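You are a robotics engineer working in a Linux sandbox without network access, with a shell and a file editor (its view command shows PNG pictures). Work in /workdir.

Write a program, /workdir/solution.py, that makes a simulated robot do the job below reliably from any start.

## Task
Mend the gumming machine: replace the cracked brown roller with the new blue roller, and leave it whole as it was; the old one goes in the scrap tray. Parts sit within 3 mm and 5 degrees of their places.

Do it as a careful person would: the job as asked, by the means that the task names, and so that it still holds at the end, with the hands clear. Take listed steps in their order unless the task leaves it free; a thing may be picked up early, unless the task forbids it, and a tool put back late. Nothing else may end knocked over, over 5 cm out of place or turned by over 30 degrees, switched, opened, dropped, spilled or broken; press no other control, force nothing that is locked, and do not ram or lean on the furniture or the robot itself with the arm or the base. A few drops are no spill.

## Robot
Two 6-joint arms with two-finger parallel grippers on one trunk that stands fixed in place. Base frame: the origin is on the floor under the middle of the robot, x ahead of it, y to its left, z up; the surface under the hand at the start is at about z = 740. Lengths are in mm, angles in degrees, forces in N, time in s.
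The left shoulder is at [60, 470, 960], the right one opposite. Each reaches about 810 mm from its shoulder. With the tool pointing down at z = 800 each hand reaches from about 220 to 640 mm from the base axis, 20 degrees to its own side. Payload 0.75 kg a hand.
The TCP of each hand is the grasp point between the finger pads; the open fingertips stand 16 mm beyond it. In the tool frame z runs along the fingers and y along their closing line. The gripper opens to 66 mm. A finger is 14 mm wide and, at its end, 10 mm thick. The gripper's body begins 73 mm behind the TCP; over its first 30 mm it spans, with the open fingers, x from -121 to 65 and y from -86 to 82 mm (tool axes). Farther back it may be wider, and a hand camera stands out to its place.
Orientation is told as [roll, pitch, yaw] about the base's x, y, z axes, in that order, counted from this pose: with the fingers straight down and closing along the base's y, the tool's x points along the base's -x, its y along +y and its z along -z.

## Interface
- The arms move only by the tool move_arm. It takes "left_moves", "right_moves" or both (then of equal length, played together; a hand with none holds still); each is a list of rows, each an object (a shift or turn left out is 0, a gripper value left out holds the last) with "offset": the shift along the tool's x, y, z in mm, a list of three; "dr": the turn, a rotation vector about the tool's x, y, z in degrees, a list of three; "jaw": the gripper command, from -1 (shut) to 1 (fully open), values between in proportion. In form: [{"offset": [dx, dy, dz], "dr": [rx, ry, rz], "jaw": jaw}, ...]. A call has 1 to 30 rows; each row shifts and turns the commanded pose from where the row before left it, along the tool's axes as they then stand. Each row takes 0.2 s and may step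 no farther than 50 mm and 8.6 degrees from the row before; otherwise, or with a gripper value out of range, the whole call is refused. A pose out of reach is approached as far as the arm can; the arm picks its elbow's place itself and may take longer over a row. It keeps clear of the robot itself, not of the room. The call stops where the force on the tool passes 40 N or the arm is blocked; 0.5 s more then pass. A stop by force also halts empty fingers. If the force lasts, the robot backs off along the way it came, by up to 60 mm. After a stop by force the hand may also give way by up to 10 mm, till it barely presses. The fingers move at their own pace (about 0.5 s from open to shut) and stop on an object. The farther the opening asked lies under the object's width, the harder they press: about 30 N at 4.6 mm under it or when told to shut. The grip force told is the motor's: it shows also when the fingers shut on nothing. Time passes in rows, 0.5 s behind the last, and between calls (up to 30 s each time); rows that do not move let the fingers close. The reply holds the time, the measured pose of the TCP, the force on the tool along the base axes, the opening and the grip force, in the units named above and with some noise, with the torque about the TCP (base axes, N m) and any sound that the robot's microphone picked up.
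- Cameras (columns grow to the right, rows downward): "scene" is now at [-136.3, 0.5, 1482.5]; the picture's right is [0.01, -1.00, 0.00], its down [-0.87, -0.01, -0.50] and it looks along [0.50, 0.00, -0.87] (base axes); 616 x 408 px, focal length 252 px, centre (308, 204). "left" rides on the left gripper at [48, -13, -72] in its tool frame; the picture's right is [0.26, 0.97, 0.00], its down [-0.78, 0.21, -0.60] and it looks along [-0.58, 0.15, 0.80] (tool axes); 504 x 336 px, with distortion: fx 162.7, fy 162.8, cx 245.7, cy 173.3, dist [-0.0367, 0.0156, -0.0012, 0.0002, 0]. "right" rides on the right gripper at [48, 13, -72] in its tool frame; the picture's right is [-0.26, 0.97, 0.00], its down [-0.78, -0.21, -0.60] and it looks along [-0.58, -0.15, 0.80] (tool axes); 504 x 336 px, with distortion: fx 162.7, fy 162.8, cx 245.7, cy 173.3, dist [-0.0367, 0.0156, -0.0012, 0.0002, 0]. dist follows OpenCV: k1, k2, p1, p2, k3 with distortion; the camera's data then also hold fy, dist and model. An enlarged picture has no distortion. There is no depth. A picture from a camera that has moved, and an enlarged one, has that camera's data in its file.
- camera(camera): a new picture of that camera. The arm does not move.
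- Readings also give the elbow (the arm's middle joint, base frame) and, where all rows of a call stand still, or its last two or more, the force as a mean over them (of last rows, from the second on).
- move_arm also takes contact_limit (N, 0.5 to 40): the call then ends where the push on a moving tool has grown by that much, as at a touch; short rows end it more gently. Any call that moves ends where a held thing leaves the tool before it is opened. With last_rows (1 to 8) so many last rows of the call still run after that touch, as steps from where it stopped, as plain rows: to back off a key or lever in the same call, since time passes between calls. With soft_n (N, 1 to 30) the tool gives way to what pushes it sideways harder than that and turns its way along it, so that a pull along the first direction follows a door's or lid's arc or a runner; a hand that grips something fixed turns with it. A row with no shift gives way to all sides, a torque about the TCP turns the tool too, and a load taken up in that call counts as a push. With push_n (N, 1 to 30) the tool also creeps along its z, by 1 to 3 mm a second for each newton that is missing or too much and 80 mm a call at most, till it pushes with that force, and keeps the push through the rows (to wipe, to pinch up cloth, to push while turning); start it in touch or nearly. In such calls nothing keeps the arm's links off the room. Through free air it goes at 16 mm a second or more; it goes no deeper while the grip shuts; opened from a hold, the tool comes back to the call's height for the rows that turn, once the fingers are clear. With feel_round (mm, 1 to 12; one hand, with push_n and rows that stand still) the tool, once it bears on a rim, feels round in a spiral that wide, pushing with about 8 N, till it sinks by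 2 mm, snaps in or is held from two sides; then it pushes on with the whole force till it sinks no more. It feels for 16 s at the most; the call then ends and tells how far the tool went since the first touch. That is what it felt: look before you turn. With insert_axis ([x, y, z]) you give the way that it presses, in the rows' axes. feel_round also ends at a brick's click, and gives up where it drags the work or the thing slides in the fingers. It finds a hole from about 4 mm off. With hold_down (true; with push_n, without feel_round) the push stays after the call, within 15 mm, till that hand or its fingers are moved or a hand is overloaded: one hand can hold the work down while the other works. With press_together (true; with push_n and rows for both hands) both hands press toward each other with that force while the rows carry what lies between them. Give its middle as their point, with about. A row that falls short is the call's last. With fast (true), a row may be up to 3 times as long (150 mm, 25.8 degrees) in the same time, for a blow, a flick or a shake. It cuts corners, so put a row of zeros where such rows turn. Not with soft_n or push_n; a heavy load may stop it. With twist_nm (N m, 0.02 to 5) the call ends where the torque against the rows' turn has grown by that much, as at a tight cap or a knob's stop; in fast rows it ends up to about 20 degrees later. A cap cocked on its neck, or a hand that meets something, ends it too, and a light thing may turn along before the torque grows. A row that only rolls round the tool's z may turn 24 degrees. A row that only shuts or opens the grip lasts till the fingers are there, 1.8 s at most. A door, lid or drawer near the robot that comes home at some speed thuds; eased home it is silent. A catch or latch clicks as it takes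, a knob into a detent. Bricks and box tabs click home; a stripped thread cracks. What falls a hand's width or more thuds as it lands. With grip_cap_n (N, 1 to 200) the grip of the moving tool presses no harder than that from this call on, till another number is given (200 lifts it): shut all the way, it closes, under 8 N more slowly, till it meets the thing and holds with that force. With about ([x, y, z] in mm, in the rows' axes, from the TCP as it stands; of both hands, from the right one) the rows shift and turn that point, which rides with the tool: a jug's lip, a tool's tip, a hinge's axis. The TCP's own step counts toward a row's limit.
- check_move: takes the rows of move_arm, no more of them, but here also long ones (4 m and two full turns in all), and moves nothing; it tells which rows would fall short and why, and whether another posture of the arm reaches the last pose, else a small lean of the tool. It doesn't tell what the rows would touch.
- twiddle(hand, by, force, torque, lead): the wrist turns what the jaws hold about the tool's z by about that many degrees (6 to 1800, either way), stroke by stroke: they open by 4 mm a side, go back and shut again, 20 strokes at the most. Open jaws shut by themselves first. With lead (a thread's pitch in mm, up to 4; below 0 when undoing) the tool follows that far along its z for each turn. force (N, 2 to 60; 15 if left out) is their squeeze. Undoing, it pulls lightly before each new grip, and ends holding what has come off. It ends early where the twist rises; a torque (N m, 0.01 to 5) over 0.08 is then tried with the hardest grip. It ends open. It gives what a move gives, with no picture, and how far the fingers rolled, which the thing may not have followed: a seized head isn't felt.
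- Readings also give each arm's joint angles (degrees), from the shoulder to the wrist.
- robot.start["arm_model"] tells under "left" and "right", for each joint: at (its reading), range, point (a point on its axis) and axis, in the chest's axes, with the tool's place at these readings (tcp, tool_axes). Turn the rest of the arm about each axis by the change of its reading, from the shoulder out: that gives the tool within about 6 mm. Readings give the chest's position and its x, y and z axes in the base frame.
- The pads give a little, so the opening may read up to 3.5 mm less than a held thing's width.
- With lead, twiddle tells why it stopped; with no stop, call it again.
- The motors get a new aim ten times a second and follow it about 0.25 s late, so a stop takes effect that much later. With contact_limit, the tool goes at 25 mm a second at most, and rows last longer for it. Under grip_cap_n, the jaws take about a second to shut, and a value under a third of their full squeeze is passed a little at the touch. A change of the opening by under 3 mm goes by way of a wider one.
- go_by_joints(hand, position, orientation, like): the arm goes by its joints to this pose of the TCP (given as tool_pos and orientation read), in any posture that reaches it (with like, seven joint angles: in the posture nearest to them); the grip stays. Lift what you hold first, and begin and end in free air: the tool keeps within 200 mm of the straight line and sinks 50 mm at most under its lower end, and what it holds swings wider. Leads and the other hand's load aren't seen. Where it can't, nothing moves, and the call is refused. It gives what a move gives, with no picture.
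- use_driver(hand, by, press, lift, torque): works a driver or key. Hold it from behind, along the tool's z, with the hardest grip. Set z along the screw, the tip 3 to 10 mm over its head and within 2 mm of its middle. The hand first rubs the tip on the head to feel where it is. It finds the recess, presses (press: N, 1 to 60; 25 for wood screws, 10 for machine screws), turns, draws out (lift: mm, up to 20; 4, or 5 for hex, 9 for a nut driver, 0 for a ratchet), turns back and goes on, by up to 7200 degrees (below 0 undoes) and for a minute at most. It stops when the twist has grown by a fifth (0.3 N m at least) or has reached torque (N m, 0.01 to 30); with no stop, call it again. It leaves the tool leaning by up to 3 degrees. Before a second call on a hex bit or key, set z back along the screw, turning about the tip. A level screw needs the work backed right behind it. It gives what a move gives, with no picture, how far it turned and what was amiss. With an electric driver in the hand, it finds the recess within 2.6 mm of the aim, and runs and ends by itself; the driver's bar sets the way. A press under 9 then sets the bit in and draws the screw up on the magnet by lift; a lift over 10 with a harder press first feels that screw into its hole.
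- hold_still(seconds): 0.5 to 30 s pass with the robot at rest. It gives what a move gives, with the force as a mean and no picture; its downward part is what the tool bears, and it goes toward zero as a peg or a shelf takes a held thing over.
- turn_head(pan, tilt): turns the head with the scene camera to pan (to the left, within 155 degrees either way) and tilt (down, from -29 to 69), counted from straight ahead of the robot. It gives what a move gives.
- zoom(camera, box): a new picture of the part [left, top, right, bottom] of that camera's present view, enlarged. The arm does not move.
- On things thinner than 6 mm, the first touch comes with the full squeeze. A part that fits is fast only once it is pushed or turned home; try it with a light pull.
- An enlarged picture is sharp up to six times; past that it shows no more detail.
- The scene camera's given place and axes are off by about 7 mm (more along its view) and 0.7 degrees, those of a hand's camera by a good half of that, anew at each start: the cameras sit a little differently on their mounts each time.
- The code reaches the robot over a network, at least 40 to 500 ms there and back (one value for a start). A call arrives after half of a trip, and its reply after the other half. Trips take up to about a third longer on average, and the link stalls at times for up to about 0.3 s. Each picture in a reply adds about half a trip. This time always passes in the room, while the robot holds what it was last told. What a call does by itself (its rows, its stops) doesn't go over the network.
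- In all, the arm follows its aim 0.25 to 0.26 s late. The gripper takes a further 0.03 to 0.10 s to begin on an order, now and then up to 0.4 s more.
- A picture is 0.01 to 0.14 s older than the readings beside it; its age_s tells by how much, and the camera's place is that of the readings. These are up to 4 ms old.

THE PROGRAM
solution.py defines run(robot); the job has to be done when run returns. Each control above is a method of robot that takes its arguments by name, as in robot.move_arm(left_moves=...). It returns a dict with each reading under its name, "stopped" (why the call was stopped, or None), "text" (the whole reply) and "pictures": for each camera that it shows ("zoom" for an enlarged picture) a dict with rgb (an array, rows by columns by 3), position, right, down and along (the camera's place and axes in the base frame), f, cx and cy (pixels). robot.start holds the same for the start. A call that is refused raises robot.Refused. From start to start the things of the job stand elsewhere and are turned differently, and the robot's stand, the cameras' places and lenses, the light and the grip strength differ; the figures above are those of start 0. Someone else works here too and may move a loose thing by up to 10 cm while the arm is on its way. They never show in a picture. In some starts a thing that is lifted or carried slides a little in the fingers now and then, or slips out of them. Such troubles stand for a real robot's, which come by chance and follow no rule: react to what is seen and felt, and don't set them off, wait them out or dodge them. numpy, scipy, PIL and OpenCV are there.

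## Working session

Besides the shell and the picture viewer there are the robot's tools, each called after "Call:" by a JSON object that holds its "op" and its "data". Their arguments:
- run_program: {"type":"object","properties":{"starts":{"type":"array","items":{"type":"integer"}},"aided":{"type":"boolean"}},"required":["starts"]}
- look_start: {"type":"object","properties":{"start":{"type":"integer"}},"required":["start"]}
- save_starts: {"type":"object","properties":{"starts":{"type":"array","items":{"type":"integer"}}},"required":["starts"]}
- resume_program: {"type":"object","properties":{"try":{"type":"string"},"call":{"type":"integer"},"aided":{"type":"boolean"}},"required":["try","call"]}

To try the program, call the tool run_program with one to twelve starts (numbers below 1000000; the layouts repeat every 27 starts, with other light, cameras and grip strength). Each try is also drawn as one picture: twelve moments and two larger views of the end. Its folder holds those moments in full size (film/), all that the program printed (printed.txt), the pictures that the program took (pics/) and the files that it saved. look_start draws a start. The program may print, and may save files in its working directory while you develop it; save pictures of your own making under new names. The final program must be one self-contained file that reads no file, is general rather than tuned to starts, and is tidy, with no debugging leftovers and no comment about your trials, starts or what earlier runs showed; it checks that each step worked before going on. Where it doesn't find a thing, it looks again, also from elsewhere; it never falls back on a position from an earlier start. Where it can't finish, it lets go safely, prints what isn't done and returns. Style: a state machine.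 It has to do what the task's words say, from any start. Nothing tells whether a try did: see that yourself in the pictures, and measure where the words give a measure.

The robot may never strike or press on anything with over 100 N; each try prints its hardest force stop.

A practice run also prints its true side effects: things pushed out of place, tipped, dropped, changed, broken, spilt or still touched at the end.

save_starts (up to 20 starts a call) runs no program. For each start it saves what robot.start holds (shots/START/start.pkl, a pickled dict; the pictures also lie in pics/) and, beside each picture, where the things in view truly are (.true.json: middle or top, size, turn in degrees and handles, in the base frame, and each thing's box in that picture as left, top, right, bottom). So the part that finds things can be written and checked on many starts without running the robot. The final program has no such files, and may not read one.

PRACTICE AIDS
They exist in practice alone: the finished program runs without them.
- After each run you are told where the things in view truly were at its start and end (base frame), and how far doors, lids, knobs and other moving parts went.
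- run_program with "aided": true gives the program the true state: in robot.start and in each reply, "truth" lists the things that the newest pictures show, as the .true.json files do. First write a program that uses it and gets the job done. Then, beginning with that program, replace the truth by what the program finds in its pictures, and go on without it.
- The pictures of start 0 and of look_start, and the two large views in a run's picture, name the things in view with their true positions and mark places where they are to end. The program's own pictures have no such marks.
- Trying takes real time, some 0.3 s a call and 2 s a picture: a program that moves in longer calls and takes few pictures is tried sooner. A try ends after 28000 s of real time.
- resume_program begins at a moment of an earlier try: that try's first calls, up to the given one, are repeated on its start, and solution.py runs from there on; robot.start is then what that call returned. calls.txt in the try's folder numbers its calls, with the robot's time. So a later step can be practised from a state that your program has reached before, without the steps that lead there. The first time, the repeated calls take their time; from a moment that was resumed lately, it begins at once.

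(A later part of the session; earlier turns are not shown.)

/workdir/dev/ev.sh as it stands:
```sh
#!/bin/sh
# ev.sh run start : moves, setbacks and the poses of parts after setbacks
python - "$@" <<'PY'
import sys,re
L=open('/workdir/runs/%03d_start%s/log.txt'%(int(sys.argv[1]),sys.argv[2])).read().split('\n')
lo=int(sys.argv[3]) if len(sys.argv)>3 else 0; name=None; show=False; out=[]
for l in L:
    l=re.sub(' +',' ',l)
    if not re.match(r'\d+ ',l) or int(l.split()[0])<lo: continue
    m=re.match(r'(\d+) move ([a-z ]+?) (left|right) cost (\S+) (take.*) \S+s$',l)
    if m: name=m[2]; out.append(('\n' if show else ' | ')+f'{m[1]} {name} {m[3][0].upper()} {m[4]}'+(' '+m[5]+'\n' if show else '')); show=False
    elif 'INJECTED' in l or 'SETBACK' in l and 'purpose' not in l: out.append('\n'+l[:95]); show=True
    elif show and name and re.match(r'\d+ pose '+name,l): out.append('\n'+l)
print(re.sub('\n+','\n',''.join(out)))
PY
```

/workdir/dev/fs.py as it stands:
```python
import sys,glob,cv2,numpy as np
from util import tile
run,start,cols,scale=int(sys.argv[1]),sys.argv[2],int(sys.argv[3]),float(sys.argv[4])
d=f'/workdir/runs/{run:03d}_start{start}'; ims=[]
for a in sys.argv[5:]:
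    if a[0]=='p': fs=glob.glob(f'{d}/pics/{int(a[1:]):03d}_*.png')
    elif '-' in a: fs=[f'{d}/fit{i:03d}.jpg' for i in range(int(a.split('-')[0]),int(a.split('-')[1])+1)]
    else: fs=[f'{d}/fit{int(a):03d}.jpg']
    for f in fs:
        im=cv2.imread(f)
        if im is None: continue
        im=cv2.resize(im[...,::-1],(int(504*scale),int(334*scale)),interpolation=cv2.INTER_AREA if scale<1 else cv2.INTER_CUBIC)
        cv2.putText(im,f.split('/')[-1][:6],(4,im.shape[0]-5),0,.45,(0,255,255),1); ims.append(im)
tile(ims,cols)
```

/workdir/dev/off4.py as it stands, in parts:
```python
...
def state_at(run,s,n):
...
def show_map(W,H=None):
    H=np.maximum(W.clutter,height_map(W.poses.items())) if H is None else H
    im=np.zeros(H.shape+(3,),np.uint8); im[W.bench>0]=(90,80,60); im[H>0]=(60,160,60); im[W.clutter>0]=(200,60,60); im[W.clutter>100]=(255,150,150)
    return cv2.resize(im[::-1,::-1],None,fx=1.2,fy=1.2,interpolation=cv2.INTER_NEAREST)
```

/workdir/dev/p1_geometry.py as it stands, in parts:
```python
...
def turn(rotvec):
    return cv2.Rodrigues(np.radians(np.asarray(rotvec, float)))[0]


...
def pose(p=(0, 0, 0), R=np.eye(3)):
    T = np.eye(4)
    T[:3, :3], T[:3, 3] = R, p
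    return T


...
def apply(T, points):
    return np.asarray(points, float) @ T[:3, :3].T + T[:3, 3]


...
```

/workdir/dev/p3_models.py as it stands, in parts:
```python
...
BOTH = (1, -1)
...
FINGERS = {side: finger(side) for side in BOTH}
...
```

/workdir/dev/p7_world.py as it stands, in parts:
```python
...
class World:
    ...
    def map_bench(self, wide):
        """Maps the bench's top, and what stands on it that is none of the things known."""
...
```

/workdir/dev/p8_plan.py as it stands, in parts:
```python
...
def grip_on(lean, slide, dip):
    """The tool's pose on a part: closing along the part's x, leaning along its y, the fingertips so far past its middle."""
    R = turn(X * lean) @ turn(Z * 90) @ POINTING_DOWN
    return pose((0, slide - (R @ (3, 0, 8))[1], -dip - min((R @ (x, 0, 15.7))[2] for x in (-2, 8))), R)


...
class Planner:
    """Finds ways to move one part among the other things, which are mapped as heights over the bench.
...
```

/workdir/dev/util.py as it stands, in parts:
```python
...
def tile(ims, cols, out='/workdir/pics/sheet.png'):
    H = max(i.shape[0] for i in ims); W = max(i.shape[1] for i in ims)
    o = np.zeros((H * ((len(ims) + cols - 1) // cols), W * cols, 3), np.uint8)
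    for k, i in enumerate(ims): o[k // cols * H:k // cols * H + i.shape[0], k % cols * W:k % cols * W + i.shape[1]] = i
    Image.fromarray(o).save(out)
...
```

```bash
cd /workdir/dev; ./ev.sh 20 43; cat off2.py; grep -nE "pose (left|right) cap" ../runs/020_start43/log.txt | head -40
```

```text
 | 18 left cap L 2.1
40 INJECTED left cap [ 25.3 166.8 186.1]
55 right cap R 1.8 take [ 0. -100.9 151.3 89.9 -0. -8. ] put [-118. -131.5 29.3 60. -4. -6.9]
 | 116 pipe R 3.8 | 160 steel roller R 9.9 | 214 brown roller R 2.5 | 271 blue roller L 7.4 | 354 steel roller R 5.9 | 412 pipe R 1.7
432 INJECTED pipe [-73.9 73. 191.3]
440 pose pipe [-94.7 109.5 8.6] -7.0 err[ 0.3 -0.5 -0.4 0.1]
440 pipe L 5.7 take [-89.5 152.6 18.9 -97. -4.8 -43.6] put [ 0. 43.4 123.4 -90.1 -0. -44. ]
 | 524 left cap R 6.9 | 564 right cap L 15.2 | 603 right cap R 5.5
730 SETBACK the right cap doesn't go in
738 pose right cap [-121.9 -265.9 189.6] -1.1 err[ 0.1 0.1 -0.4 0. ] tilt 2/3
738 right cap R 14.3 take [-122.4 -280.2 196.7 -91.5 3.1 46.2] put [-126.2 3.6 26.3 -29.4 37.3 -19.6]
 | 756 right cap R 5.4
851 SETBACK the right cap doesn't go in
860 pose right cap [-118.8 -270.2 187.8] -0.3 err[-1.8 1.8 -0.2 -0.2] tilt 1/2
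860 right cap R 14.4 take [-118.9 -283.5 194.2 -90.1 0.8 47.7] put [-115.7 -11.6 25.2 -30.1 36.6 -20.3]
 | 879 right cap R 5.4
983 SETBACK the right cap doesn't go in
992 pose right cap [-119.1 -265.5 185.3] -0.5 err[-1.1 0.5 -0.7 -0.4] tilt 1/1
992 right cap R 14.3 take [-119.3 -279.4 192.2 -90.8 1.2 45. ] put [-125.8 3.4 26.1 -29.7 37.3 -19.8]
 | 1012 right cap R 5.4
1143 SETBACK the right cap doesn't go in
1152 pose right cap [-120.2 -265.8 187.5] -0.0 err[-1.2 0.2 -0.5 0.1] tilt 1/1
1152 right cap R 14.3 take [-120.3 -279.6 195.2 -90.2 1.2 45.8] put [-126.6 3.8 25.8 -29.3 37.3 -19.7]
 | 1171 right cap R 5.4
1272 SETBACK the right cap doesn't go in
import sys,pickle,glob,numpy as np,cv2
from util import *
for f in ('p1_geometry','p2_shapes','p3_models','p4_vision','p5_arm','p6_hand','p7_world','p8_plan'): exec(open(f'/workdir/dev/{f}.py').read(),globals())
np.set_printoptions(precision=1,suppress=True,linewidth=200)
class Fake:
    def __init__(s,start): s.start=pickle.load(open(f'/workdir/shots/{start%27}/start.pkl','rb')); s.queue=[]
    def zoom(s,**k): return {'pictures':{'zoom':s.queue.pop(0)}}
def world_of(run,start):
    "World with machine found, from the first pictures of a run"
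    P=pics(run,start); r=Fake(start); hands={s:Hand(r,s) for s in ('left','right')}
    for h in hands.values(): h.read=pose((240,-h.sign*470,1060),POINTING_DOWN)
    W=World(r,hands); i=[k for k,p in enumerate(P) if 'scene' in p['file']][-1]
    W.lens=View(P[i],'scene',1); r.queue=P[i+1:i+3]
    assert W.find_machine()
    return W,P
def view_of(W,p,cam='scene'): return View(p,cam,W.bench_colour(cam,p))
27:18   pose left cap [  0. 105. 134.] -0.1 err[0. 0. 0. 0.]
28:18   pose right cap [   0. -105.  134.] -0.1 err[0. 0. 0. 0.]
86:47   pose right cap [   0. -105.  134.] -0.1 err[0. 0. 0. 0.]
238:94   pose right cap [-118.7 -136.3   12. ] -29.7 err[-0.7 -0.3  0.  -0.6]
392:160   pose left cap [-118.4 -136.2   12. ] -28.9 err[-0.4 -0.2  0.   0.2]
393:160   pose right cap [-118.8 -136.3   12. ] -29.7 err[-0.8 -0.3  0.  -0.6]
459:214   pose left cap [-118.5 -136.    12. ] -29.0 err[-0.5 -0.   0.   0.1]
460:214   pose right cap [-118.8 -136.3   12. ] -29.7 err[-0.8 -0.3  0.  -0.6]
549:271   pose left cap [-118.5 -136.    12. ] -29.1 err[-0.5  0.   0.  -0. ]
550:271   pose right cap [-118.8 -136.3   12. ] -29.8 err[-0.8 -0.3  0.  -0.6]
644:354   pose left cap [-118.6 -136.    12. ] -29.2 err[-0.6  0.   0.  -0.1]
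645:354   pose right cap [-118.8 -136.3   12. ] -29.8 err[-0.8 -0.3  0.  -0.6]
713:412   pose left cap [-118.6 -136.    12. ] -29.3 err[-0.6  0.   0.  -0.2]
714:412   pose right cap [-118.8 -136.3   12. ] -29.8 err[-0.8 -0.3  0.  -0.6]
805:440   pose left cap [-118.6 -136.    12. ] -29.4 err[-0.6 -0.   0.  -0.2]
806:440   pose right cap [-118.8 -136.3   12. ] -29.8 err[-0.8 -0.3  0.  -0.7]
894:524   pose left cap [-118.6 -136.    12. ] -29.4 err[-0.6 -0.   0.  -0.3]
895:524   pose right cap [-118.8 -136.3   12. ] -29.8 err[-0.8 -0.3  0.  -0.7]
967:564   pose left cap [  0. 105. 134.] -0.1 err[0. 0. 0. 0.]
970:564   pose right cap [ 17.1 218.3  12. ] 151.3 err[-0.9 -0.7  0.  -3.6] tilt 90/90
1011:603   pose left cap [  0. 105. 134.] -0.1 err[0. 0. 0. 0.]
1014:603   pose right cap [-117.3   13.7   12. ] 30.1 err[-0.3 -0.3  0.  -0.8] tilt 90/90
1151:738   pose left cap [  0. 105. 134.] -0.1 err[0. 0. 0. 0.]
1154:738   pose right cap [-121.9 -265.9  189.6] -1.1 err[ 0.1  0.1 -0.4  0. ] tilt 2/3
1177:756   pose left cap [  0. 105. 134.] -0.1 err[0. 0. 0. 0.]
1180:756   pose right cap [-118.4    2.    12. ] 60.6 err[-0.4 -1.   0.  -0.2] tilt 90/90
1285:860   pose left cap [  0. 105. 134.] -0.1 err[0. 0. 0. 0.]
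1288:860   pose right cap [-118.8 -270.2  187.8] -0.3 err[-1.8  1.8 -0.2 -0.2] tilt 1/2
1312:879   pose left cap [  0. 105. 134.] -0.1 err[0. 0. 0. 0.]
1315:879   pose right cap [-109.4  -13.7   12. ] 60.8 err[-0.4 -0.7  0.  -0.1] tilt 90/90
1428:992   pose left cap [  0. 105. 134.] -0.1 err[0. 0. 0. 0.]
1431:992   pose right cap [-119.1 -265.5  185.3] -0.5 err[-1.1  0.5 -0.7 -0.4] tilt 1/1
1456:1012   pose left cap [  0. 105. 134.] -0.1 err[0. 0. 0. 0.]
1459:1012   pose right cap [-118.5    4.2   12. ] 59.7 err[-0.5 -0.8  0.  -0.1] tilt 90/90
1600:1152   pose left cap [  0. 105. 134.] -0.1 err[0. 0. 0. 0.]
1603:1152   pose right cap [-120.2 -265.8  187.5] -0.0 err[-1.2  0.2 -0.5  0.1] tilt 1/1
1627:1171   pose left cap [  0. 105. 134.] -0.1 err[0. 0. 0. 0.]
1630:1171   pose right cap [-117.6    3.    12. ] 60.4 err[-0.6 -1.   0.   0.6] tilt 90/90
```

```bash
cd /workdir/dev; sed -n 68,105p ../runs/020_start43/log.txt | cut -c1-220; sed -n 225,245p ../runs/020_start43/log.txt | cut -c1-200
```

```text
47   fit [34] left cap sc 0.17 lef0.17/49 x [8.4 6.1 9.9] err[ 3.7  0.4  6.  79. ] tilt 90/58 0.3s
47   fit [35] left cap sc 0.23 lef0.24/51 x [-1.3  1.3 -8.6] err[ -6.   -4.5   6.  -74.4] tilt 90/58 0.3s
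47   fit [36] left cap sc 0.26 lef0.27/53 x [0.9 0.2 8.9] err[ -3.8  -5.5   6.  -12. ] tilt 90/58 0.3s
47   fit [37] left cap sc 0.29 lef0.31/43 x [ 0.4  4.4 -2.3] err[ 2.1 -0.2 -1.  21.8] tilt 0/58 0.3s
47   fit [38] left cap sc 0.32 lef0.33/53 x [-0.7  5.1 -9.4] err[ 1.   0.4 -1.  14.8] tilt 90/58 0.3s
47   fit [39] left cap sc 0.28 lef0.29/57 x [  3.1   5.2 -12.3] err[ 4.8  0.6 -1.  11.9] tilt 180/58 0.2s
47   fit [40] left cap sc 0.36 lef0.37/54 x [  1.3   4.8 -22.2] err[ 2.9  0.1 -1.   1.9] tilt 90/58 0.3s
47   fit [41] left cap sc 0.18 lef0.19/52 x [  2.1   3.7 -10.5] err[-2.6 -2.1  6.  13.6] tilt 90/58 0.2s
47   fit [42] left cap sc 0.21 lef0.22/48 x [ 3.4  2.2 -7.5] err[-1.3 -3.5  6.  61.6] tilt 90/58 0.2s
47   fit [43] left cap sc 0.20 lef0.20/53 x [ 6.6  1.8 -2.5] err[  1.9  -3.9   6.  -68.4] tilt 90/58 0.2s
47   fit [44] left cap sc 0.23 lef0.24/50 x [5.3 0.6 8.2] err[  0.6  -5.1   6.  -12.7] tilt 90/58 0.2s
47   fit [45] left cap sc 0.18 lef0.18/51 x [  2.7  -0.1 -19.9] err[-2.  -5.9  6.   4.3] tilt 90/58 0.3s
47   fit [46] left cap sc 0.15 lef0.16/49 x [8.4 5.9 8.4] err[ 3.7  0.1  6.  77.6] tilt 90/58 0.2s
47   fit [47] left cap sc 0.25 lef0.26/51 x [-1.3  1.4 -9.1] err[ -6.   -4.4   6.  -75. ] tilt 90/58 0.2s
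47   fit [48] left cap sc 0.26 lef0.27/53 x [0.9 0.2 8.6] err[ -3.8  -5.6   6.  -12.3] tilt 90/58 0.2s
47   pose brown roller [ 0.  0. 46.] -0.1 err[0. 0. 0. 0.]
47   pose steel roller [ 0.  0. 79.] -0.1 err[0. 0. 0. 0.]
47   pose pipe [  0.   0. 113.] -0.1 err[0. 0. 0. 0.]
47   pose right cap [   0. -105.  134.] -0.1 err[0. 0. 0. 0.]
47   pose tray [  -2.5 -247.9    0. ] -90.9 err[-0.5 -0.9  0.2]
47   pose rest [ 38.7 318.    0. ] -16.3 
47   pose blue roller [-35.3 337.6  32.2] -15.9 err[-2.3 -2.4  2.2  0.3]
47 SEARCH ('left cap', 'left')
50   fit [49] left cap sc 0.16 lef0.17/49 x [ 2.2  4.9 -0.9] err[ 3.9  0.3 -1.  38.2] tilt 0/58 0.2s
50   fit [50] left cap sc 0.22 lef0.22/68 x [ -1.8   5.8 -19.9] err[-0.2  1.2 -1.  19.2] tilt 90/58 0.2s
50   fit [51] left cap sc 0.18 lef0.18/79 x [ 4.8  8.  -5.9] err[ 6.4  3.4 -1.  33.3] tilt 180/58 0.2s
50   fit [52] left cap sc 0.18 lef0.18/79 x [  2.6   3.4 -16.4] err[ 4.3 -1.3 -1.  22.7] tilt 90/58 0.2s
50   fit [53] left cap sc 0.17 lef0.17/67 x [ 1.3  5.7 -5.5] err[-0.7  0.6  6.  33.6] tilt 90/58 0.2s
50   fit [54] left cap sc 0.16 lef0.17/66 x [  0.1   2.3 -20.9] err[-1.8 -2.8  6.  63.2] tilt 90/58 0.2s
50   fit [55] left cap sc 0.14 lef0.15/65 x [ 1.6  1.5 -8.9] err[ -0.4  -3.7   6.  -59.8] tilt 90/58 0.2s
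50   fit [56] left cap sc 0.24 lef0.24/72 x [ 3.6  1.6 -1.5] err[ 1.6 -3.5  6.  -7.3] tilt 90/58 0.2s
50   fit [57] left cap sc 0.16 lef0.16/53 x [2.6 0.5 4.3] err[ 0.7 -4.7  6.  43.5] tilt 90/58 0.2s
50   fit [58] left cap sc 0.21 lef0.22/71 x [4.6 5.4 4.5] err[ 2.6  0.2  6.  88.6] tilt 90/58 0.2s
50   fit [59] left cap sc 0.18 lef0.19/64 x [-0.8  3.3 14.5] err[ -2.8  -1.9   6.  -36.3] tilt 90/58 0.2s
50   fit [60] left cap sc 0.25 lef0.25/76 x [-0.   9.6  0.7] err[-2.   4.4  6.  -5.2] tilt 90/58 0.2s
50   fit [61] left cap sc 0.16 lef0.17/49 x [ 2.2  4.9 -1.2] err[ 3.8  0.3 -1.  37.9] tilt 0/58 0.2s
50   fit [62] left cap sc 0.22 lef0.22/68 x [ -1.8   5.8 -20. ] err[-0.2  1.1 -1.  19.1] tilt 90/58 0.2s
50   fit [63] left cap sc 0.17 lef0.17/79 x [ 4.8  8.  -6. ] err[ 6.4  3.4 -1.  33.2] tilt 180/58 0.2s
93   fit [155] left cap sc 0.23 lef0.24/52 x [ 7.6  1.8 -7.8] err[  2.9  -3.9   6.  -73.6] tilt 90/58 0.2s
93   fit [156] left cap sc 0.22 lef0.23/50 x [5.4 0.7 8. ] err[  0.7  -5.1   6.  -12.8] tilt 90/58 0.2s
93   fit [157] left cap sc 0.19 lef0.19/51 x [  2.6  -0.1 -19.8] err[-2.1 -5.9  6.   4.4] tilt 90/58 0.2s
93   fit [158] left cap sc 0.17 lef0.17/49 x [8.3 5.9 8.4] err[ 3.6  0.2  6.  77.6] tilt 90/58 0.2s
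93   fit [159] left cap sc 0.24 lef0.25/51 x [-1.3  1.1 -7.1] err[ -6.   -4.7   6.  -72.9] tilt 90/58 0.2s
93   fit [160] left cap sc 0.26 lef0.27/53 x [0.8 0.1 7.9] err[ -3.9  -5.6   6.  -12.9] tilt 90/58 0.2s
94   fit [161] right cap sc 0.85 rig0.89/39 x [ 1.7 -1.5  0.1] err[-0.7 -0.3  0.  -0.6] 0.3s
94   pose brown roller [ 0.  0. 46.] -0.1 err[0. 0. 0. 0.]
94   pose steel roller [ 0.  0. 79.] -0.1 err[0. 0. 0. 0.]
94   pose pipe [  0.   0. 113.] -0.1 err[0. 0. 0. 0.]
94   pose tray [  -2.6 -247.9    0. ] -90.9 err[-0.6 -0.9  0.2]
94   pose rest [ 38.7 318.    0. ] -16.3 
94   pose blue roller [-35.1 337.9  32.2] -15.9 err[-2.1 -2.1  2.2  0.3]
94   pose right cap [-118.7 -136.3   12. ] -29.7 err[-0.7 -0.3  0.  -0.6]
94 SEARCH ('right cap', 'right')
97   fit [162] left cap sc 0.16 lef0.17/49 x [ 1.9  4.  -9.5] err[ 3.5 -0.7 -1.  37.2] tilt 0/58 0.2s
97   fit [163] left cap sc 0.25 lef0.25/68 x [ -1.8   5.8 -27.4] err[-0.2  1.2 -1.  19.3] tilt 90/58 0.2s
97   fit [164] left cap sc 0.17 lef0.17/92 x [  4.4   5.  -24.3] err[ 6.1  0.3 -1.  22.3] tilt 180/58 0.2s
97   fit [165] left cap sc 0.19 lef0.19/54 x [5.8 2.7 4.4] err[ 7.4 -2.  -1.  51.1] tilt 90/58 0.2s
97   fit [166] left cap sc 0.18 lef0.19/64 x [-0.5  2.   5.2] err[-2.5 -3.2  6.  51.9] tilt 90/58 0.2s
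97   fit [167] left cap sc 0.24 lef0.25/77 x [-0.5  7.4 -4. ] err[-2.5  2.2  6.  87.6] tilt 90/58 0.2s
```

```bash
cd /workdir/dev; awk '$1>=603 && $1<=700' ../runs/020_start43/log.txt | cut -c1-200 | grep -v "^[0-9]* *nudge" | head -70
```

```text
603   fit [520] right cap sc 0.76 rig0.78/58 x [ 1.8  0.3 -0.1] err[-0.3 -0.3  0.  -0.8] tilt 90/90 0.2s
603   pose brown roller [  -3.5 -234.2   21.7] -90.9 err[-1.5 -1.2 -0.3  0.2]
603   pose blue roller [-0.   0.5 46. ] 179.9 err[-0.   0.5  0.   0. ]
603   pose steel roller [-0.  1. 79.] -0.1 err[-0. -0.  0.  0.]
603   pose pipe [  0.   -0.6 113. ] -0.1 err[0.  0.4 0.  0. ]
603   pose left cap [  0. 105. 134.] -0.1 err[0. 0. 0. 0.]
603   pose tray [  -0.7 -247.4    0. ] -91.0 err[ 0.3 -1.4  0.1]
603   pose rest [ 34.7 319.5   0. ] -16.6 
603   pose right cap [-117.3   13.7   12. ] 30.1 err[-0.3 -0.3  0.  -0.8] tilt 90/90
603 CHOOSE 
603  move right cap right cost 5.5 take [-121.1   20.1   26.4  -59.9   20.5  -36.9] put [   0.  -119.4  141.4  -90.1   -0.    46. ] 0.9s
603 REACH ('right cap', 'right')
605   fit [521] machine sc 0.52 mac0.55/75 blu0.36/13 ste0.45/37 pip0.58/59 x [ 0.  -0.7 -1.5 -0.5 -0.3  0.4]  0.7s
607   fit [522] right cap sc 0.73 rig0.82/25 mac0.89/96 blu0.72/26 ste0.10/18 pip0.52/18 x [-0.1  0.   1.7 -0.5 -1.4 -0.1 -0.2  0.8 -0.   1.5] err[-0.5  0.5 -0.   0.7] tilt 90/90 0.9s
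609   fit [523] right cap sc 0.72 rig0.77/51 mac0.84/110 blu0.16/15 ste0.51/10 pip0.53/27 x [-0.2  0.5 -0.   0.2 -0.1  0.1  0.4 -1.   0.  -0.4] err[-0.1 -0.5  0.   0.3] tilt 90/90 0.8s
610   fit [524] tray sc 0.44 tra0.46/43 x [-0.  -0.4 -0. ] err[-0.1 -1.3  0.1] 0.1s
610   fit [525] rest sc 0.72 res0.73/150 x [-0.   0.1 -0. ] err[ -0.3  -0.4 -10.   -0.5] 0.2s
610 GRASP ('right cap', 'right')
614     creep [-120.9   19.8   27.3] miss [-0.1 -0.   0.8  0.1 -0.5  0.5] F [0.2 1.5 1.3] lift 0.0 op 46.8
615 LIFT ('right cap', 'right')
616     creep [-117.3   11.1   13.9] miss [-0.6 -2.6 -4.2 -0.7 -0.1 -0.2] F [ 3.2  9.2 -4.5] lift 0.1 op 37.1
617     creep [-118.1    8.9   15.7] miss [-1.3 -4.7 -4.6 -1.3  0.2 -0.2] F [-0.2 -1.5 -3.6] lift 1.5 op 37.1
618     creep [-116.1   11.9   19.5] miss [ 0.5 -1.8 -2.2 -0.5 -0.2  0. ] F [-0.1  1.6 -4.5] lift 3.0 op 37.1
619     creep [-115.3   13.5   24.1] miss [ 1.3 -0.3  0.2 -0.  -0.4  0. ] F [ 2.4  7.5 -3.5] lift 2.4 op 37.1
620 CARRY ('right cap', 'right')
624   fit [526, 527] right cap sc 0.80 rig0.80/96 mac0.81/414 blu0.69/61 ste0.73/86 pip0.84/164 lef0.85/37 x [ 0.2  0.3  0.1 -0.4  0.7  0.5 -0.1 -0.8 -0.6  0.1 -0.   0.2] err[ 0.5  0.  -0.5 -0.9] 2.3s
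624 ALIGN ('right cap', 'right')
633   fit [528, 529] right cap sc 0.80 rig0.77/92 mac0.85/370 blu0.65/65 ste0.77/88 pip0.79/152 lef0.86/37 x [ 0.1  0.1 -0.1  0.1 -0.   0.5 -0.1 -0.1 -0.  -0.3  0.1  0. ] err[ 0.3 -0.7 -0.7 -0.2] tilt
633 INSERT ('right cap', 'right')
634     creep [   0.1 -104.5  142.1] miss [ 0.4  0.7  0.8 -0.1  0.4  0.3] F [-1.4 -0.6  2. ] lift 0.1 op 37.1
635     creep [   1.1 -104.   140.8] miss [1.3 1.1 1.7 0.  0.2 0.3] F [-0.4 -0.1  2.5] lift -0.1 op 37.1
636     creep [   0.8 -104.2  140. ] miss [0.9 0.9 1.5 0.1 0.1 0.2] F [ 2.4 -0.5  4.8] lift -0.6 op 37.1
637     creep [   0.8 -104.2  140. ] miss [ 0.9  0.8  1.5  0.1  0.3 -0. ] F [3.6 1.2 1.6] lift -1.1 op 37.1
638     creep [   0.8 -104.2  140. ] miss [ 0.9  0.8  1.5  0.1  0.3 -0. ] F [3.3 1.3 1.9] lift -1.6 op 37.1
639     creep [   0.8 -104.3  140. ] miss [ 0.9  0.8  1.5 -0.   0.3 -0. ] F [2.2 1.  3.3] lift -2.1 op 37.1
640     creep [  -0.  -105.3  147.8] miss [ 0.1 -0.2  2.  -0.3 -0.1  0.2] F [ 3.7  2.  -4.8] lift 0.1 op 37.1
642   fit [530, 531] right cap sc 0.79 rig0.79/92 mac0.81/384 blu0.66/65 ste0.75/89 pip0.80/153 lef0.90/37 x [ 0.3 -0.1 -0.  -0.  -0.1  0.2 -0.   0.1 -0.   0.2  0.1  0.1] err[ 0.7  0.2 -0.5 -0.7] 2.2s
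642 ALIGN ('right cap', 'right')
650   fit [532, 533] right cap sc 0.80 rig0.75/92 mac0.83/375 blu0.64/66 ste0.77/89 pip0.83/153 lef0.90/37 x [ 0.1  0.1 -0.2  0.2 -0.   0.1  0.1 -0.   0.  -0.1  0.1  0. ] err[ 0.2 -0.4 -0.6  0.2] 2.2s
650 INSERT ('right cap', 'right')
651     creep [   0.5 -103.7  143.9] miss [ 0.6 -0.3  1.1  0.6 -0.   0.4] F [ 0.9 -0.4  2.5] lift 0.1 op 37.1
652     creep [   0.6 -103.3  141.9] miss [ 0.6  0.2  0.9  0.7 -0.   0.4] F [-0.2  0.4  2.4] lift -0.3 op 37.1
653     creep [   0.7 -102.9  140. ] miss [ 0.7  0.5  0.9  0.8 -0.   0.3] F [ 0.8 -0.4  3.5] lift -0.4 op 37.1
654     creep [   0.9 -103.   139.9] miss [ 0.8  0.4  1.   0.8  0.3 -0.1] F [2.2 0.6 2.2] lift -0.5 op 37.1
655     creep [   0.9 -103.1  139.9] miss [ 0.8  0.3  1.   0.8  0.3 -0.2] F [3.6 1.2 3.1] lift -0.9 op 37.1
656     creep [   0.9 -103.1  139.9] miss [ 0.8  0.3  1.   0.8  0.3 -0.2] F [3.2 2.5 3.5] lift -1.3 op 37.1
657     creep [   0.9 -103.2  139.8] miss [ 0.8  0.2  0.9  0.8  0.5 -0.3] F [1.8 0.8 2.5] lift -1.6 op 37.1
658     creep [   0.8 -103.2  139.8] miss [ 0.7  0.2  0.9  0.7  0.5 -0.3] F [0.4 1.3 1.8] lift -1.3 op 37.1
659     creep [   0.6 -103.4  139.8] miss [ 0.5  0.   1.   0.6  0.5 -0.2] F [0.6 1.2 2.9] lift -1.0 op 37.1
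660     creep [   0.5 -103.4  139.8] miss [ 0.4  0.   1.   0.6  0.5 -0.1] F [1.5 0.6 2.9] lift -0.9 op 37.1
661     creep [   0.5 -103.4  139.8] miss [ 0.4  0.   1.   0.6  0.5 -0.1] F [0.8 1.4 2.5] lift -0.9 op 37.1
662     creep [   0.4 -103.2  139.9] miss [0.4 0.2 1.1 0.6 0.1 0.2] F [2.  0.4 3.1] lift -0.8 op 37.1
663     creep [   0.3 -103.4  139.8] miss [0.3 0.1 1.  0.6 0.3 0.1] F [-1.3  0.6  2.5] lift -1.2 op 37.1
664     creep [   0.3 -103.4  139.8] miss [0.3 0.1 1.  0.6 0.3 0.1] F [0.7 1.3 3.2] lift -1.1 op 37.1
665     creep [   0.3 -103.4  139.8] miss [0.3 0.1 1.  0.6 0.3 0.1] F [-0.9  0.4  2.2] lift -0.9 op 37.1
666     creep [   0.3 -103.5  139.8] miss [0.3 0.  1.  0.6 0.4 0.1] F [-0.4  1.   1.9] lift -0.9 op 37.1
667     creep [   0.2 -103.5  139.8] miss [0.2 0.  1.  0.6 0.4 0.1] F [ 0.3 -0.2  3.4] lift -0.8 op 37.1
668     creep [   0.2 -103.5  139.8] miss [0.2 0.  1.  0.6 0.4 0.1] F [-0.1  0.8  1.1] lift -0.8 op 37.1
669     creep [   0.2 -103.5  139.8] miss [0.2 0.  1.  0.5 0.4 0.2] F [0.2 0.4 1.5] lift -0.8 op 37.1
670     creep [   0.1 -103.6  139.8] miss [ 0.1 -0.1  1.   0.5  0.4  0.2] F [0.1 0.5 1.1] lift -0.8 op 37.1
671     creep [   0.1 -103.6  139.9] miss [ 0.1 -0.1  1.1  0.5  0.3  0.1] F [-1.   0.6  1.8] lift -0.8 op 37.1
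672     creep [   0.1 -103.7  139.8] miss [ 0.1 -0.2  1.   0.5  0.3  0.1] F [0.1 2.4 2. ] lift -1.2 op 37.1
673     creep [   0.1 -103.7  139.8] miss [ 0.1 -0.2  1.   0.5  0.4  0.2] F [0.6 0.7 2.4] lift -1.0 op 37.1
674     creep [   0.1 -103.7  139.9] miss [ 0.1 -0.2  1.1  0.5  0.4  0.2] F [1.6 0.7 0.8] lift -0.9 op 37.1
675     creep [   0.1 -103.7  139.8] miss [ 0.1 -0.2  1.   0.6  0.3  0.2] F [1.3 0.2 6.4] lift -1.3 op 37.1
676     creep [   0.1 -103.6  139.9] miss [ 0.1 -0.2  1.1  0.6  0.3  0.1] F [5.3 1.5 2.7] lift -1.1 op 37.1
677     creep [   0.1 -103.7  139.8] miss [ 0.1 -0.3  0.9  0.7  0.3  0.1] F [ 0.  -0.1  6.7] lift -1.5 op 37.1
678     creep [   0.  -103.7  139.9] miss [ 0.  -0.3  1.   0.7  0.3  0.1] F [2.7 1.5 3.9] lift -1.2 op 37.1
679     creep [   0.2 -103.5  139.8] miss [ 0.1 -0.1  1.   0.5  0.3 -0.1] F [ 1.2 -2.7  5.5] lift -1.6 op 37.1
680     creep [   0.1 -103.7  139.8] miss [ 0.1 -0.2  1.1  0.4  0.3  0. ] F [2.3 0.5 3.1] lift -1.2 op 37.1
```

```bash
cd /workdir/dev; cat > a44.py <<'E'
exec(open('off2.py').read())
pts=np.vstack([apply(pose(Y*s*19),FINGERS[s].solids[0].corners) for s in BOTH])
def dense(s):
    c=FINGERS[1].solids[0].corners; 
    return np.vstack([c[i]+(c[j]-c[i])*t for i in range(8) for j in range(8) for t in np.linspace(0,1,20)])+Y*19
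d=dense(1)
for q in (0,90,270):
  for lean in (-34,-25,-16,0,16,30,37,44):
    g=pose(Z*4,turn(X*q))@grip_on(lean,0,2.5); p=apply(g,d); over=(np.abs(p[:,1])<8+2)&(np.abs(p[:,0])<32)
    print(q,lean,'tilt %.0f'%np.degrees(np.arccos(-g[2,2])),'lowest over post',p[over,2].min().round(1)+4 if over.any() else None, 'TCP',g[:3,3])
E
python a44.py; grep -B8 "HEARD.*snap" ../runs/020_start43/log.txt | cut -c1-150 | head -30;  grep -B12 "HEARD.*snap" ../runs/020_start39/log.txt | cut -c1-150 | head -30
```

```text
0 -34 tilt 34 lowest over post 5.6 TCP [ 0.   7.  15.6]
0 -25 tilt 25 lowest over post 5.5 TCP [ 0.   6.1 16.6]
0 -16 tilt 16 lowest over post 5.5 TCP [ 0.   5.1 17.1]
0 0 tilt 0 lowest over post 5.5 TCP [ 0.   3.  17.2]
0 16 tilt 16 lowest over post 5.5 TCP [ 0.   0.7 18.8]
0 30 tilt 30 lowest over post 5.5 TCP [ 0.  -1.4 19.1]
0 37 tilt 37 lowest over post 5.5 TCP [ 0.  -2.4 18.9]
0 44 tilt 44 lowest over post 5.5 TCP [ 0.  -3.4 18.4]
90 -34 tilt 56 lowest over post -0.5 TCP [  0.  -11.6  11. ]
90 -25 tilt 65 lowest over post 0.20000000000000018 TCP [  0.  -12.6  10.1]
90 -16 tilt 74 lowest over post 1.1 TCP [  0.  -13.1   9.1]
90 0 tilt 90 lowest over post 0.7999999999999998 TCP [  0.  -13.2   7. ]
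90 16 tilt 106 lowest over post -0.5999999999999996 TCP [  0.  -14.8   4.7]
90 30 tilt 120 lowest over post -3.0 TCP [  0.  -15.1   2.6]
90 37 tilt 127 lowest over post -4.5 TCP [  0.  -14.9   1.6]
90 44 tilt 134 lowest over post -7.300000000000001 TCP [  0.  -14.4   0.6]
270 -34 tilt 124 lowest over post -7.800000000000001 TCP [ 0.  11.6 -3. ]
270 -25 tilt 115 lowest over post -4.800000000000001 TCP [ 0.  12.6 -2.1]
270 -16 tilt 106 lowest over post -3.3 TCP [ 0.  13.1 -1.1]
270 0 tilt 90 lowest over post -0.7999999999999998 TCP [ 0.  13.2  1. ]
270 16 tilt 74 lowest over post 0.6000000000000001 TCP [ 0.  14.8  3.3]
270 30 tilt 60 lowest over post -0.09999999999999964 TCP [ 0.  15.1  5.4]
270 37 tilt 53 lowest over post -0.5 TCP [ 0.  14.9  6.4]
270 44 tilt 46 lowest over post -0.9000000000000004 TCP [ 0.  14.4  7.4]
549   fit [474, 475] left cap sc 0.81 lef0.75/56 mac0.79/329 blu0.79/62 ste0.86/77 pip0.80/175 res0.92/100 x [-0.4  0.1 -0.2 -0.3 -0.8  0.1 -0.  -0.  
549 INSERT ('left cap', 'right')
550     creep [ -0.6 103.5 140.3] miss [-0.7 -1.2 -1.9 -0.7 -0.2  0.1] F [4.9 7.7 0.6] lift 0.1 op 23.1
551     creep [  1.2 103.5 137.4] miss [ 1.  -1.3 -1.1 -0.1 -0.4 -0.2] F [ 6.6 11.4 -0.9] lift 0.9 op 23.1
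552     creep [  1.1 103.9 134.3] miss [ 0.7 -1.1 -0.1  0.3 -0.6  0.3] F [5.7 7.6 1. ] lift 0.1 op 23.1
553     creep [  1.7 105.2 134.1] miss [ 1.3 -0.   3.   0.8 -0.8  0.7] F [4.7 7.3 5.7] lift 0.3 op 23.1
554     creep [  2.  105.4 134. ] miss [ 1.5  0.2  3.1  1.  -0.9  0.5] F [2.7 5.9 7.3] lift -0.7 op 23.1
555     creep [  1.8 105.3 134. ] miss [ 1.4 -0.   3.2  1.1 -0.7  0.7] F [3.1 6.8 6.7] lift -1.8 op 23.1
556 HEARD snap
542     nudge [ -0.7 105.7 142.3] miss [-0.7  0.5 -2.7  0.5  0.2  0.2] F [ 3.1 -1.5 -3.9] lift 0.1 op 36.8
543     nudge [ -0.6 105.5 143.3] miss [-0.7  0.4 -1.7  0.5  0.1  0.2] F [ 4.2 -3.3 -2.8] lift 0.1 op 36.8
544     nudge [  0.5 105.6 144.6] miss [ 0.6  0.7 -0.4 -0.1  0.3  0.4] F [ 5.2 -4.4 -1. ] lift 0.1 op 36.8
545     nudge [  0.7 105.3 144.8] miss [ 0.8  0.5 -0.2 -0.2 -0.1  0.1] F [ 3.5 -4.3 -0.4] lift 0.1 op 36.8
546     nudge [ -1.1 105.2 144.6] miss [-0.9  0.3 -0.3 -0.3  0.5 -0.2] F [ 1.9 -2.1 -1.6] lift 0.1 op 36.8
548   fit [240, 241] left cap sc 0.76 lef0.71/81 mac0.76/435 blu0.83/57 ste0.84/63 pip0.71/174 x [ 0.3  0.1 -0.3 -0.1  0.2  0.   0.   0.5  0.1  0.  -0
548 INSERT ('left cap', 'left')
549     creep [ -1.4 105.1 137.8] miss [-1.   0.  -3.2 -0.2  0.7 -0.6] F [-4.9  1.1  0.5] lift 0.1 op 36.8
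550     creep [ -0.9 103.9 135.7] miss [-0.6 -1.   1.  -0.5  0.6 -0.6] F [-1.8  0.1  4.7] lift 0.1 op 36.8
551     creep [ -0.7 103.7 135.4] miss [-0.5 -1.2  2.9 -0.7  0.6 -0.4] F [0.8 0.7 7. ] lift -0.1 op 36.8
552     creep [ -0.8 103.5 135.4] miss [-0.5 -1.2  3.1 -1.   0.6 -0. ] F [ 0.9 -0.4  9.3] lift -1.1 op 36.8
553     creep [ -0.9 103.6 135.3] miss [-0.6 -1.1  3.  -0.9  0.5 -0.2] F [-6.4  4.4  8.8] lift -2.2 op 36.8
554 HEARD snap
--
582     nudge [   0.7 -104.4  145.8] miss [ 0.6  0.6  0.8  0.1 -0.1  0. ] F [1.7 0.5 1.9] lift 0.1 op 36.7
583     nudge [  -1.  -105.2  143.9] miss [-1.  -0.1 -1.1 -0.1  0.1  0.1] F [3.2 3.1 0.9] lift 0.1 op 36.7
584     nudge [   1.1 -103.6  144.7] miss [ 1.   1.4 -0.3  0.2 -0.3  0.2] F [-4.4 -3.4 -2.1] lift 0.1 op 36.7
585     nudge [   0.8 -103.6  145.1] miss [ 0.7  1.4  0.   0.3 -0.2  0.1] F [ 0.1  1.  -0.2] lift 0.1 op 36.7
586     nudge [   0.7 -103.6  145.1] miss [ 0.6  1.4  0.   0.3 -0.2  0.1] F [ 1.   1.1 -0.4] lift 0.1 op 36.7
587     nudge [   0.7 -103.6  145.1] miss [ 0.6  1.4  0.   0.3 -0.2  0.1] F [2.4 2.  0. ] lift 0.1 op 36.7
589   fit [257, 258] right cap sc 0.76 rig0.56/57 mac0.79/369 blu0.82/58 ste0.83/65 pip0.76/155 lef0.66/36 x [-0.4  0.1  0.2  0.1 -0.1  0.1 -0.1 -0.7 
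589 INSERT ('right cap', 'right')
590     creep [   0.2 -106.1  140.1] miss [ 0.5 -1.  -2.1 -0.5  0.7 -0.5] F [3.3 3.5 1.2] lift 0.1 op 36.7
591     creep [   0.1 -105.7  138.6] miss [ 0.3 -0.7  0.1 -0.3  0.6 -0.2] F [3.5 3.  1.7] lift 1.0 op 36.7
592     creep [   0.1 -105.6  136.1] miss [ 0.2 -0.7  0.5 -0.1  0.5 -0.1] F [6.8 4.5 6.1] lift 0.1 op 36.7
593     creep [   0.3 -105.4  136. ] miss [ 0.4 -0.6  2.9  0.3  0.2 -0. ] F [4.2 3.9 7. ] lift 0.0 op 36.7
594 HEARD snap
```

```bash
cd /workdir/dev; python fs.py 20 43 2 1.3 528 529 530 531; echo
```

```text
(no output)
```

View /workdir/pics/sheet.png

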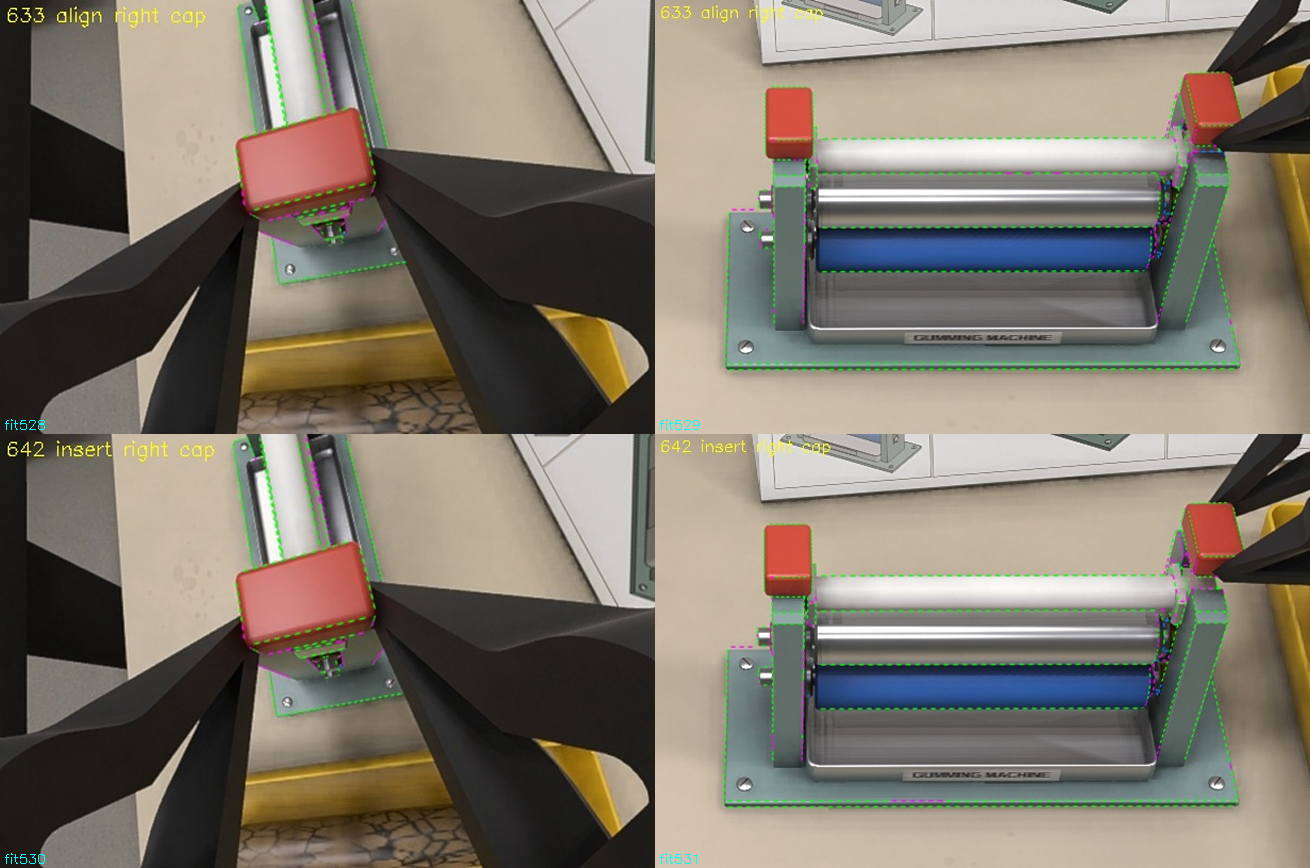

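```bash
cd /workdir/dev; ./ev.sh 20 28; grep -E "pose " ../runs/020_start28/log.txt | tail -8; ./ev.sh 20 42
```

```text
 | 18 left cap L 2.3 | 56 right cap R 1.9 | 91 pipe L 3.4 | 132 steel roller L 3.3 | 184 brown roller R 4.3
224 INJECTED brown roller [ 5.9 -42.1 199.4]
231 pose brown roller [ 8.7 -52. 96.2] -4.7 err[ 3.7 -2. -2.8 2.2]
231 brown roller R 7.7 take [ 5.7 -58.8 110.9 102.9 17.2 -0. ] put [ -4.4 -253.3 27.9 -12.3 42.7 -8.5]
 | 282 blue roller L 7.7 | 360 steel roller L 2.2 | 434 pipe L 1.9
453 SETBACK stopped in row 9 (left hand): the held thing left the tool; the commanded pose is n
461 pose pipe [-167.5 16.2 8.7] 6.4 err[-0.5 0.2 -0.3 0.3]
461 pipe L 2.3 take [-168.6 26.3 18.9 -83.6 0.9 -8. ] put [ 0. 10.1 123.2 -89.9 -0. -8. ]
 | 548 left cap L 0.7 | 613 right cap R 0.2
633 INJECTED right cap [ 1.4 -188. 193.4]
641 pose right cap [ 0.2 -171.7 12. ] -16.9 err[ 0.2 -0.7 0. -4. ] tilt 90/90
641 SETBACK no way is free to go on with the right cap
645 pose right cap [ 0.1 -171.8 12. ] -16.9 err[ 0.1 -0.8 0. -4. ] tilt 90/90
645 SETBACK no way is free to go on with the right cap
649 pose right cap [ 0. -171.7 12. ] -16.8 err[ 0. -0.7 0. -3.9] tilt 90/90
649 SETBACK no way is free to go on with the right cap
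653 pose right cap [ -0. -171.7 12. ] -16.8 err[-0. -0.7 0. -3.9] tilt 90/90
653 SETBACK no way is free to go on with the right cap
653   pose brown roller [  13.6 -243.8   22. ] -101.7 err[-1.4 -0.8  0.   0.2]
653   pose blue roller [ 0.   0.2 46. ] -179.9 err[0.  0.2 0.  0. ]
653   pose steel roller [ 0.  1. 79.] -179.9 err[ 0. -0.  1.  0.]
653   pose pipe [  0.    0.3 113. ] 0.1 err[ 0.  -0.7  0.   0. ]
653   pose left cap [  0. 105. 134.] 0.1 err[0. 0. 0. 1.]
653   pose tray [  11.3 -256.2    0. ] 77.6 
653   pose rest [ 16.  308.1   0. ] -6.1 err[ -0.    0.1 -10.   -0.2]
653   pose right cap [  -0.  -171.7   12. ] -16.8 err[-0.  -0.7  0.  -3.9] tilt 90/90
 | 18 left cap R 1.4 | 57 right cap R 1.0 | 94 pipe R 6.2 | 130 steel roller R 22.9
155 INJECTED steel roller [-150.2 258.2 196.5]
162 pose steel roller [-40.8 -14.8 45.1] -1.7 err[ 262.2 -351.8 770.1 -23.8]
162 steel roller R 14.8 take [-40.8 -16.5 50.8 -91.7 -0.3 -10.2] put [-170. 196.9 20.7 90. 0. 8. ]
 | 166 steel roller R 14.8
176 SETBACK stopped in row 3 (right hand): the force on the tool passed its limit at 40 N (the 
183 pose steel roller [-21.7 -15.4 44.1] -1.0 err[ 281.3 -352.4 769.1 -23.2]
183 steel roller R 16.2 take [-21.5 -5.1 49.6 -91. -0.2 -9.4] put [-170. 199.9 20.7 90. 0. 8. ]
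201 SETBACK the steel roller isn't between the fingers
208 pose steel roller [-18.8 -15.6 43.3] -0.1 err[ 284.2 -352.6 768.3 -22.2]
208 steel roller R 16.6 take [-18.7 -5.5 48.9 -90.1 -0.1 -8.2] put [-170. 199.9 20.7 90. 0. 8. ]
225 SETBACK the steel roller isn't between the fingers
232 pose steel roller [-19.3 -15.6 43.3] 1.2 err[ 283.7 -352.6 768.3 -21. ]
232 steel roller R 16.5 take [-19.5 -5.5 49. -88.8 0.1 -8. ] put [-170. 199.9 20.7 90. 0. 8. ]
249 SETBACK the steel roller isn't between the fingers
256 pose steel roller [-20.2 -15.8 43.4] 0.8 err[ 282.8 -352.8 768.4 -21.3]
256 steel roller R 16.6 take [-20.4 -5.7 49. -89.2 0. -8.2] put [-170. 199.9 20.7 90. 0. 8. ]
273 SETBACK the steel roller isn't between the fingers
280 pose steel roller [-16.6 -6. 43.2] -1.9 err[ 286.4 -343. 768.2 -24.1]
280 steel roller R 16.6 take [-16.2 4.2 48.9 -91.9 -0.3 -8.2] put [-170. 199.9 20.7 90. 0. 8. ]
298 SETBACK the steel roller isn't between the fingers
```

```bash
cd /workdir/dev; cat > a45.py <<'E'
exec(open('off4.py').read())
D,W=state_at(20,28,641); W.map_bench(D['wide'])
ims=[D['pic'](D['k'])['rgb'],D['pic'](D['k']+1)['rgb']]
print(grep if 0 else '')
for side in (90,270):
    D,W=state_at(20,28,641); W.poses['right cap']=W.poses['right cap']@pose(R=turn(X*side)); W.map_bench(D['wide'])
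    for tight in (False,True):
        P=Planner(W,'right cap',{},None,tight); print(side,tight,P.taking.min((1,2)),P.finishing.min(1))
ims.append(show_map(W))
tile(ims,2)
E
python a45.py;  awk '$1==162' ../runs/020_start42/log.txt | grep fit | sort -k8 -r | cut -c1-170 | head -30
```

```text
90 False [inf inf] [0.8 0.2]
90 True [inf inf] [0.8 0.2]
270 False [inf inf] [0.8 0.2]
270 True [inf 8.3] [0.8 0.2]
162   fit [74] pipe sc 0.73 pip0.75/60 x [-0.2 -0.1 -0. ] err[-0.3 -0.9  0.   0.1] 0.3s
162   fit [67] steel roller sc 0.68 ste0.69/101 x [ 1.1  2.7  4.8 -0.3 -0.1] err[ 275.6 -347.3  751.8  -22.2] 0.3s
162   fit [61] steel roller sc 0.64 ste0.66/61 x [4.  7.1 0.6 0.9 0.7] err[ 278.6 -342.9  747.6  -21.4] 0.3s
162   fit [70] steel roller sc 0.63 ste0.64/117 x [ 6.1 -6.7 -3.1 -0.3 -0.1] err[ 245.2 -345.7  791.9  -22.3] 0.3s
162   fit [73] steel roller sc 0.59 ste0.60/114 x [ 0.8 -1.6  0.  -0.  -0.1] err[ 262.2 -351.8  770.1  -23.8] 0.3s
162   fit [66] steel roller sc 0.40 ste0.40/137 x [  6.8 -20.2  -1.8  -1.4  -1.3] err[ 237.4 -358.5  803.5  -49. ] 0.3s
162   fit [62] steel roller sc 0.36 ste0.37/98 x [ 7.8  2.1  2.4 -5.7  6.8] err[ 246.  -335.1  798.2   10.7] 0.3s
162   fit [71] steel roller sc 0.32 ste0.33/116 x [  0.4 -31.2  -2.5   4.2  -9.7] err[ 232.4 -368.8  802.   -45.4] 0.3s
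162   fit [65] steel roller sc 0.31 ste0.32/117 x [  0.4 -30.4  -2.4   4.3  -9.7] err[ 232.7 -368.   801.8  -45.4] 0.3s
162   fit [64] steel roller sc 0.31 ste0.31/115 x [14.8 25.9  4.1 -5.8 12.7] err[ 254.  -313.1  799.1   -9.4] 0.3s
162   fit [69] steel roller sc 0.29 ste0.30/132 x [ 12.5  16.2   3.2 -10.5   6.4] err[ 248.  -322.1  802.9   -2.3] 0.3s
162   fit [63] steel roller sc 0.30 ste0.30/131 x [ 11.8  16.1   3.4 -11.    6.6] err[ 247.4 -322.3  803.    -2.1] 0.3s
162   fit [72] steel roller sc 0.22 ste0.22/117 x [ 19.9 -24.2   6.5   3.5  -4.8] err[ 249.5 -363.5  812.8  -52.9] 0.3s
162   fit [68] steel roller sc 0.21 ste0.21/71 x [11.6 -5.5  7.2  7.9  2.5] err[ 253.2 -341.7  798.4    6.4] 0.3s
162   fit [76] right cap sc 0.65 rig0.74/15 x [-0.1  0.1  0. ] err[-0.1  0.   0.   0.2] 0.2s
162   fit [75] left cap sc 0.62 lef0.70/15 x [-0.  0. -0.] err[-0.1 -0.   0.  -0. ] 0.2s
```

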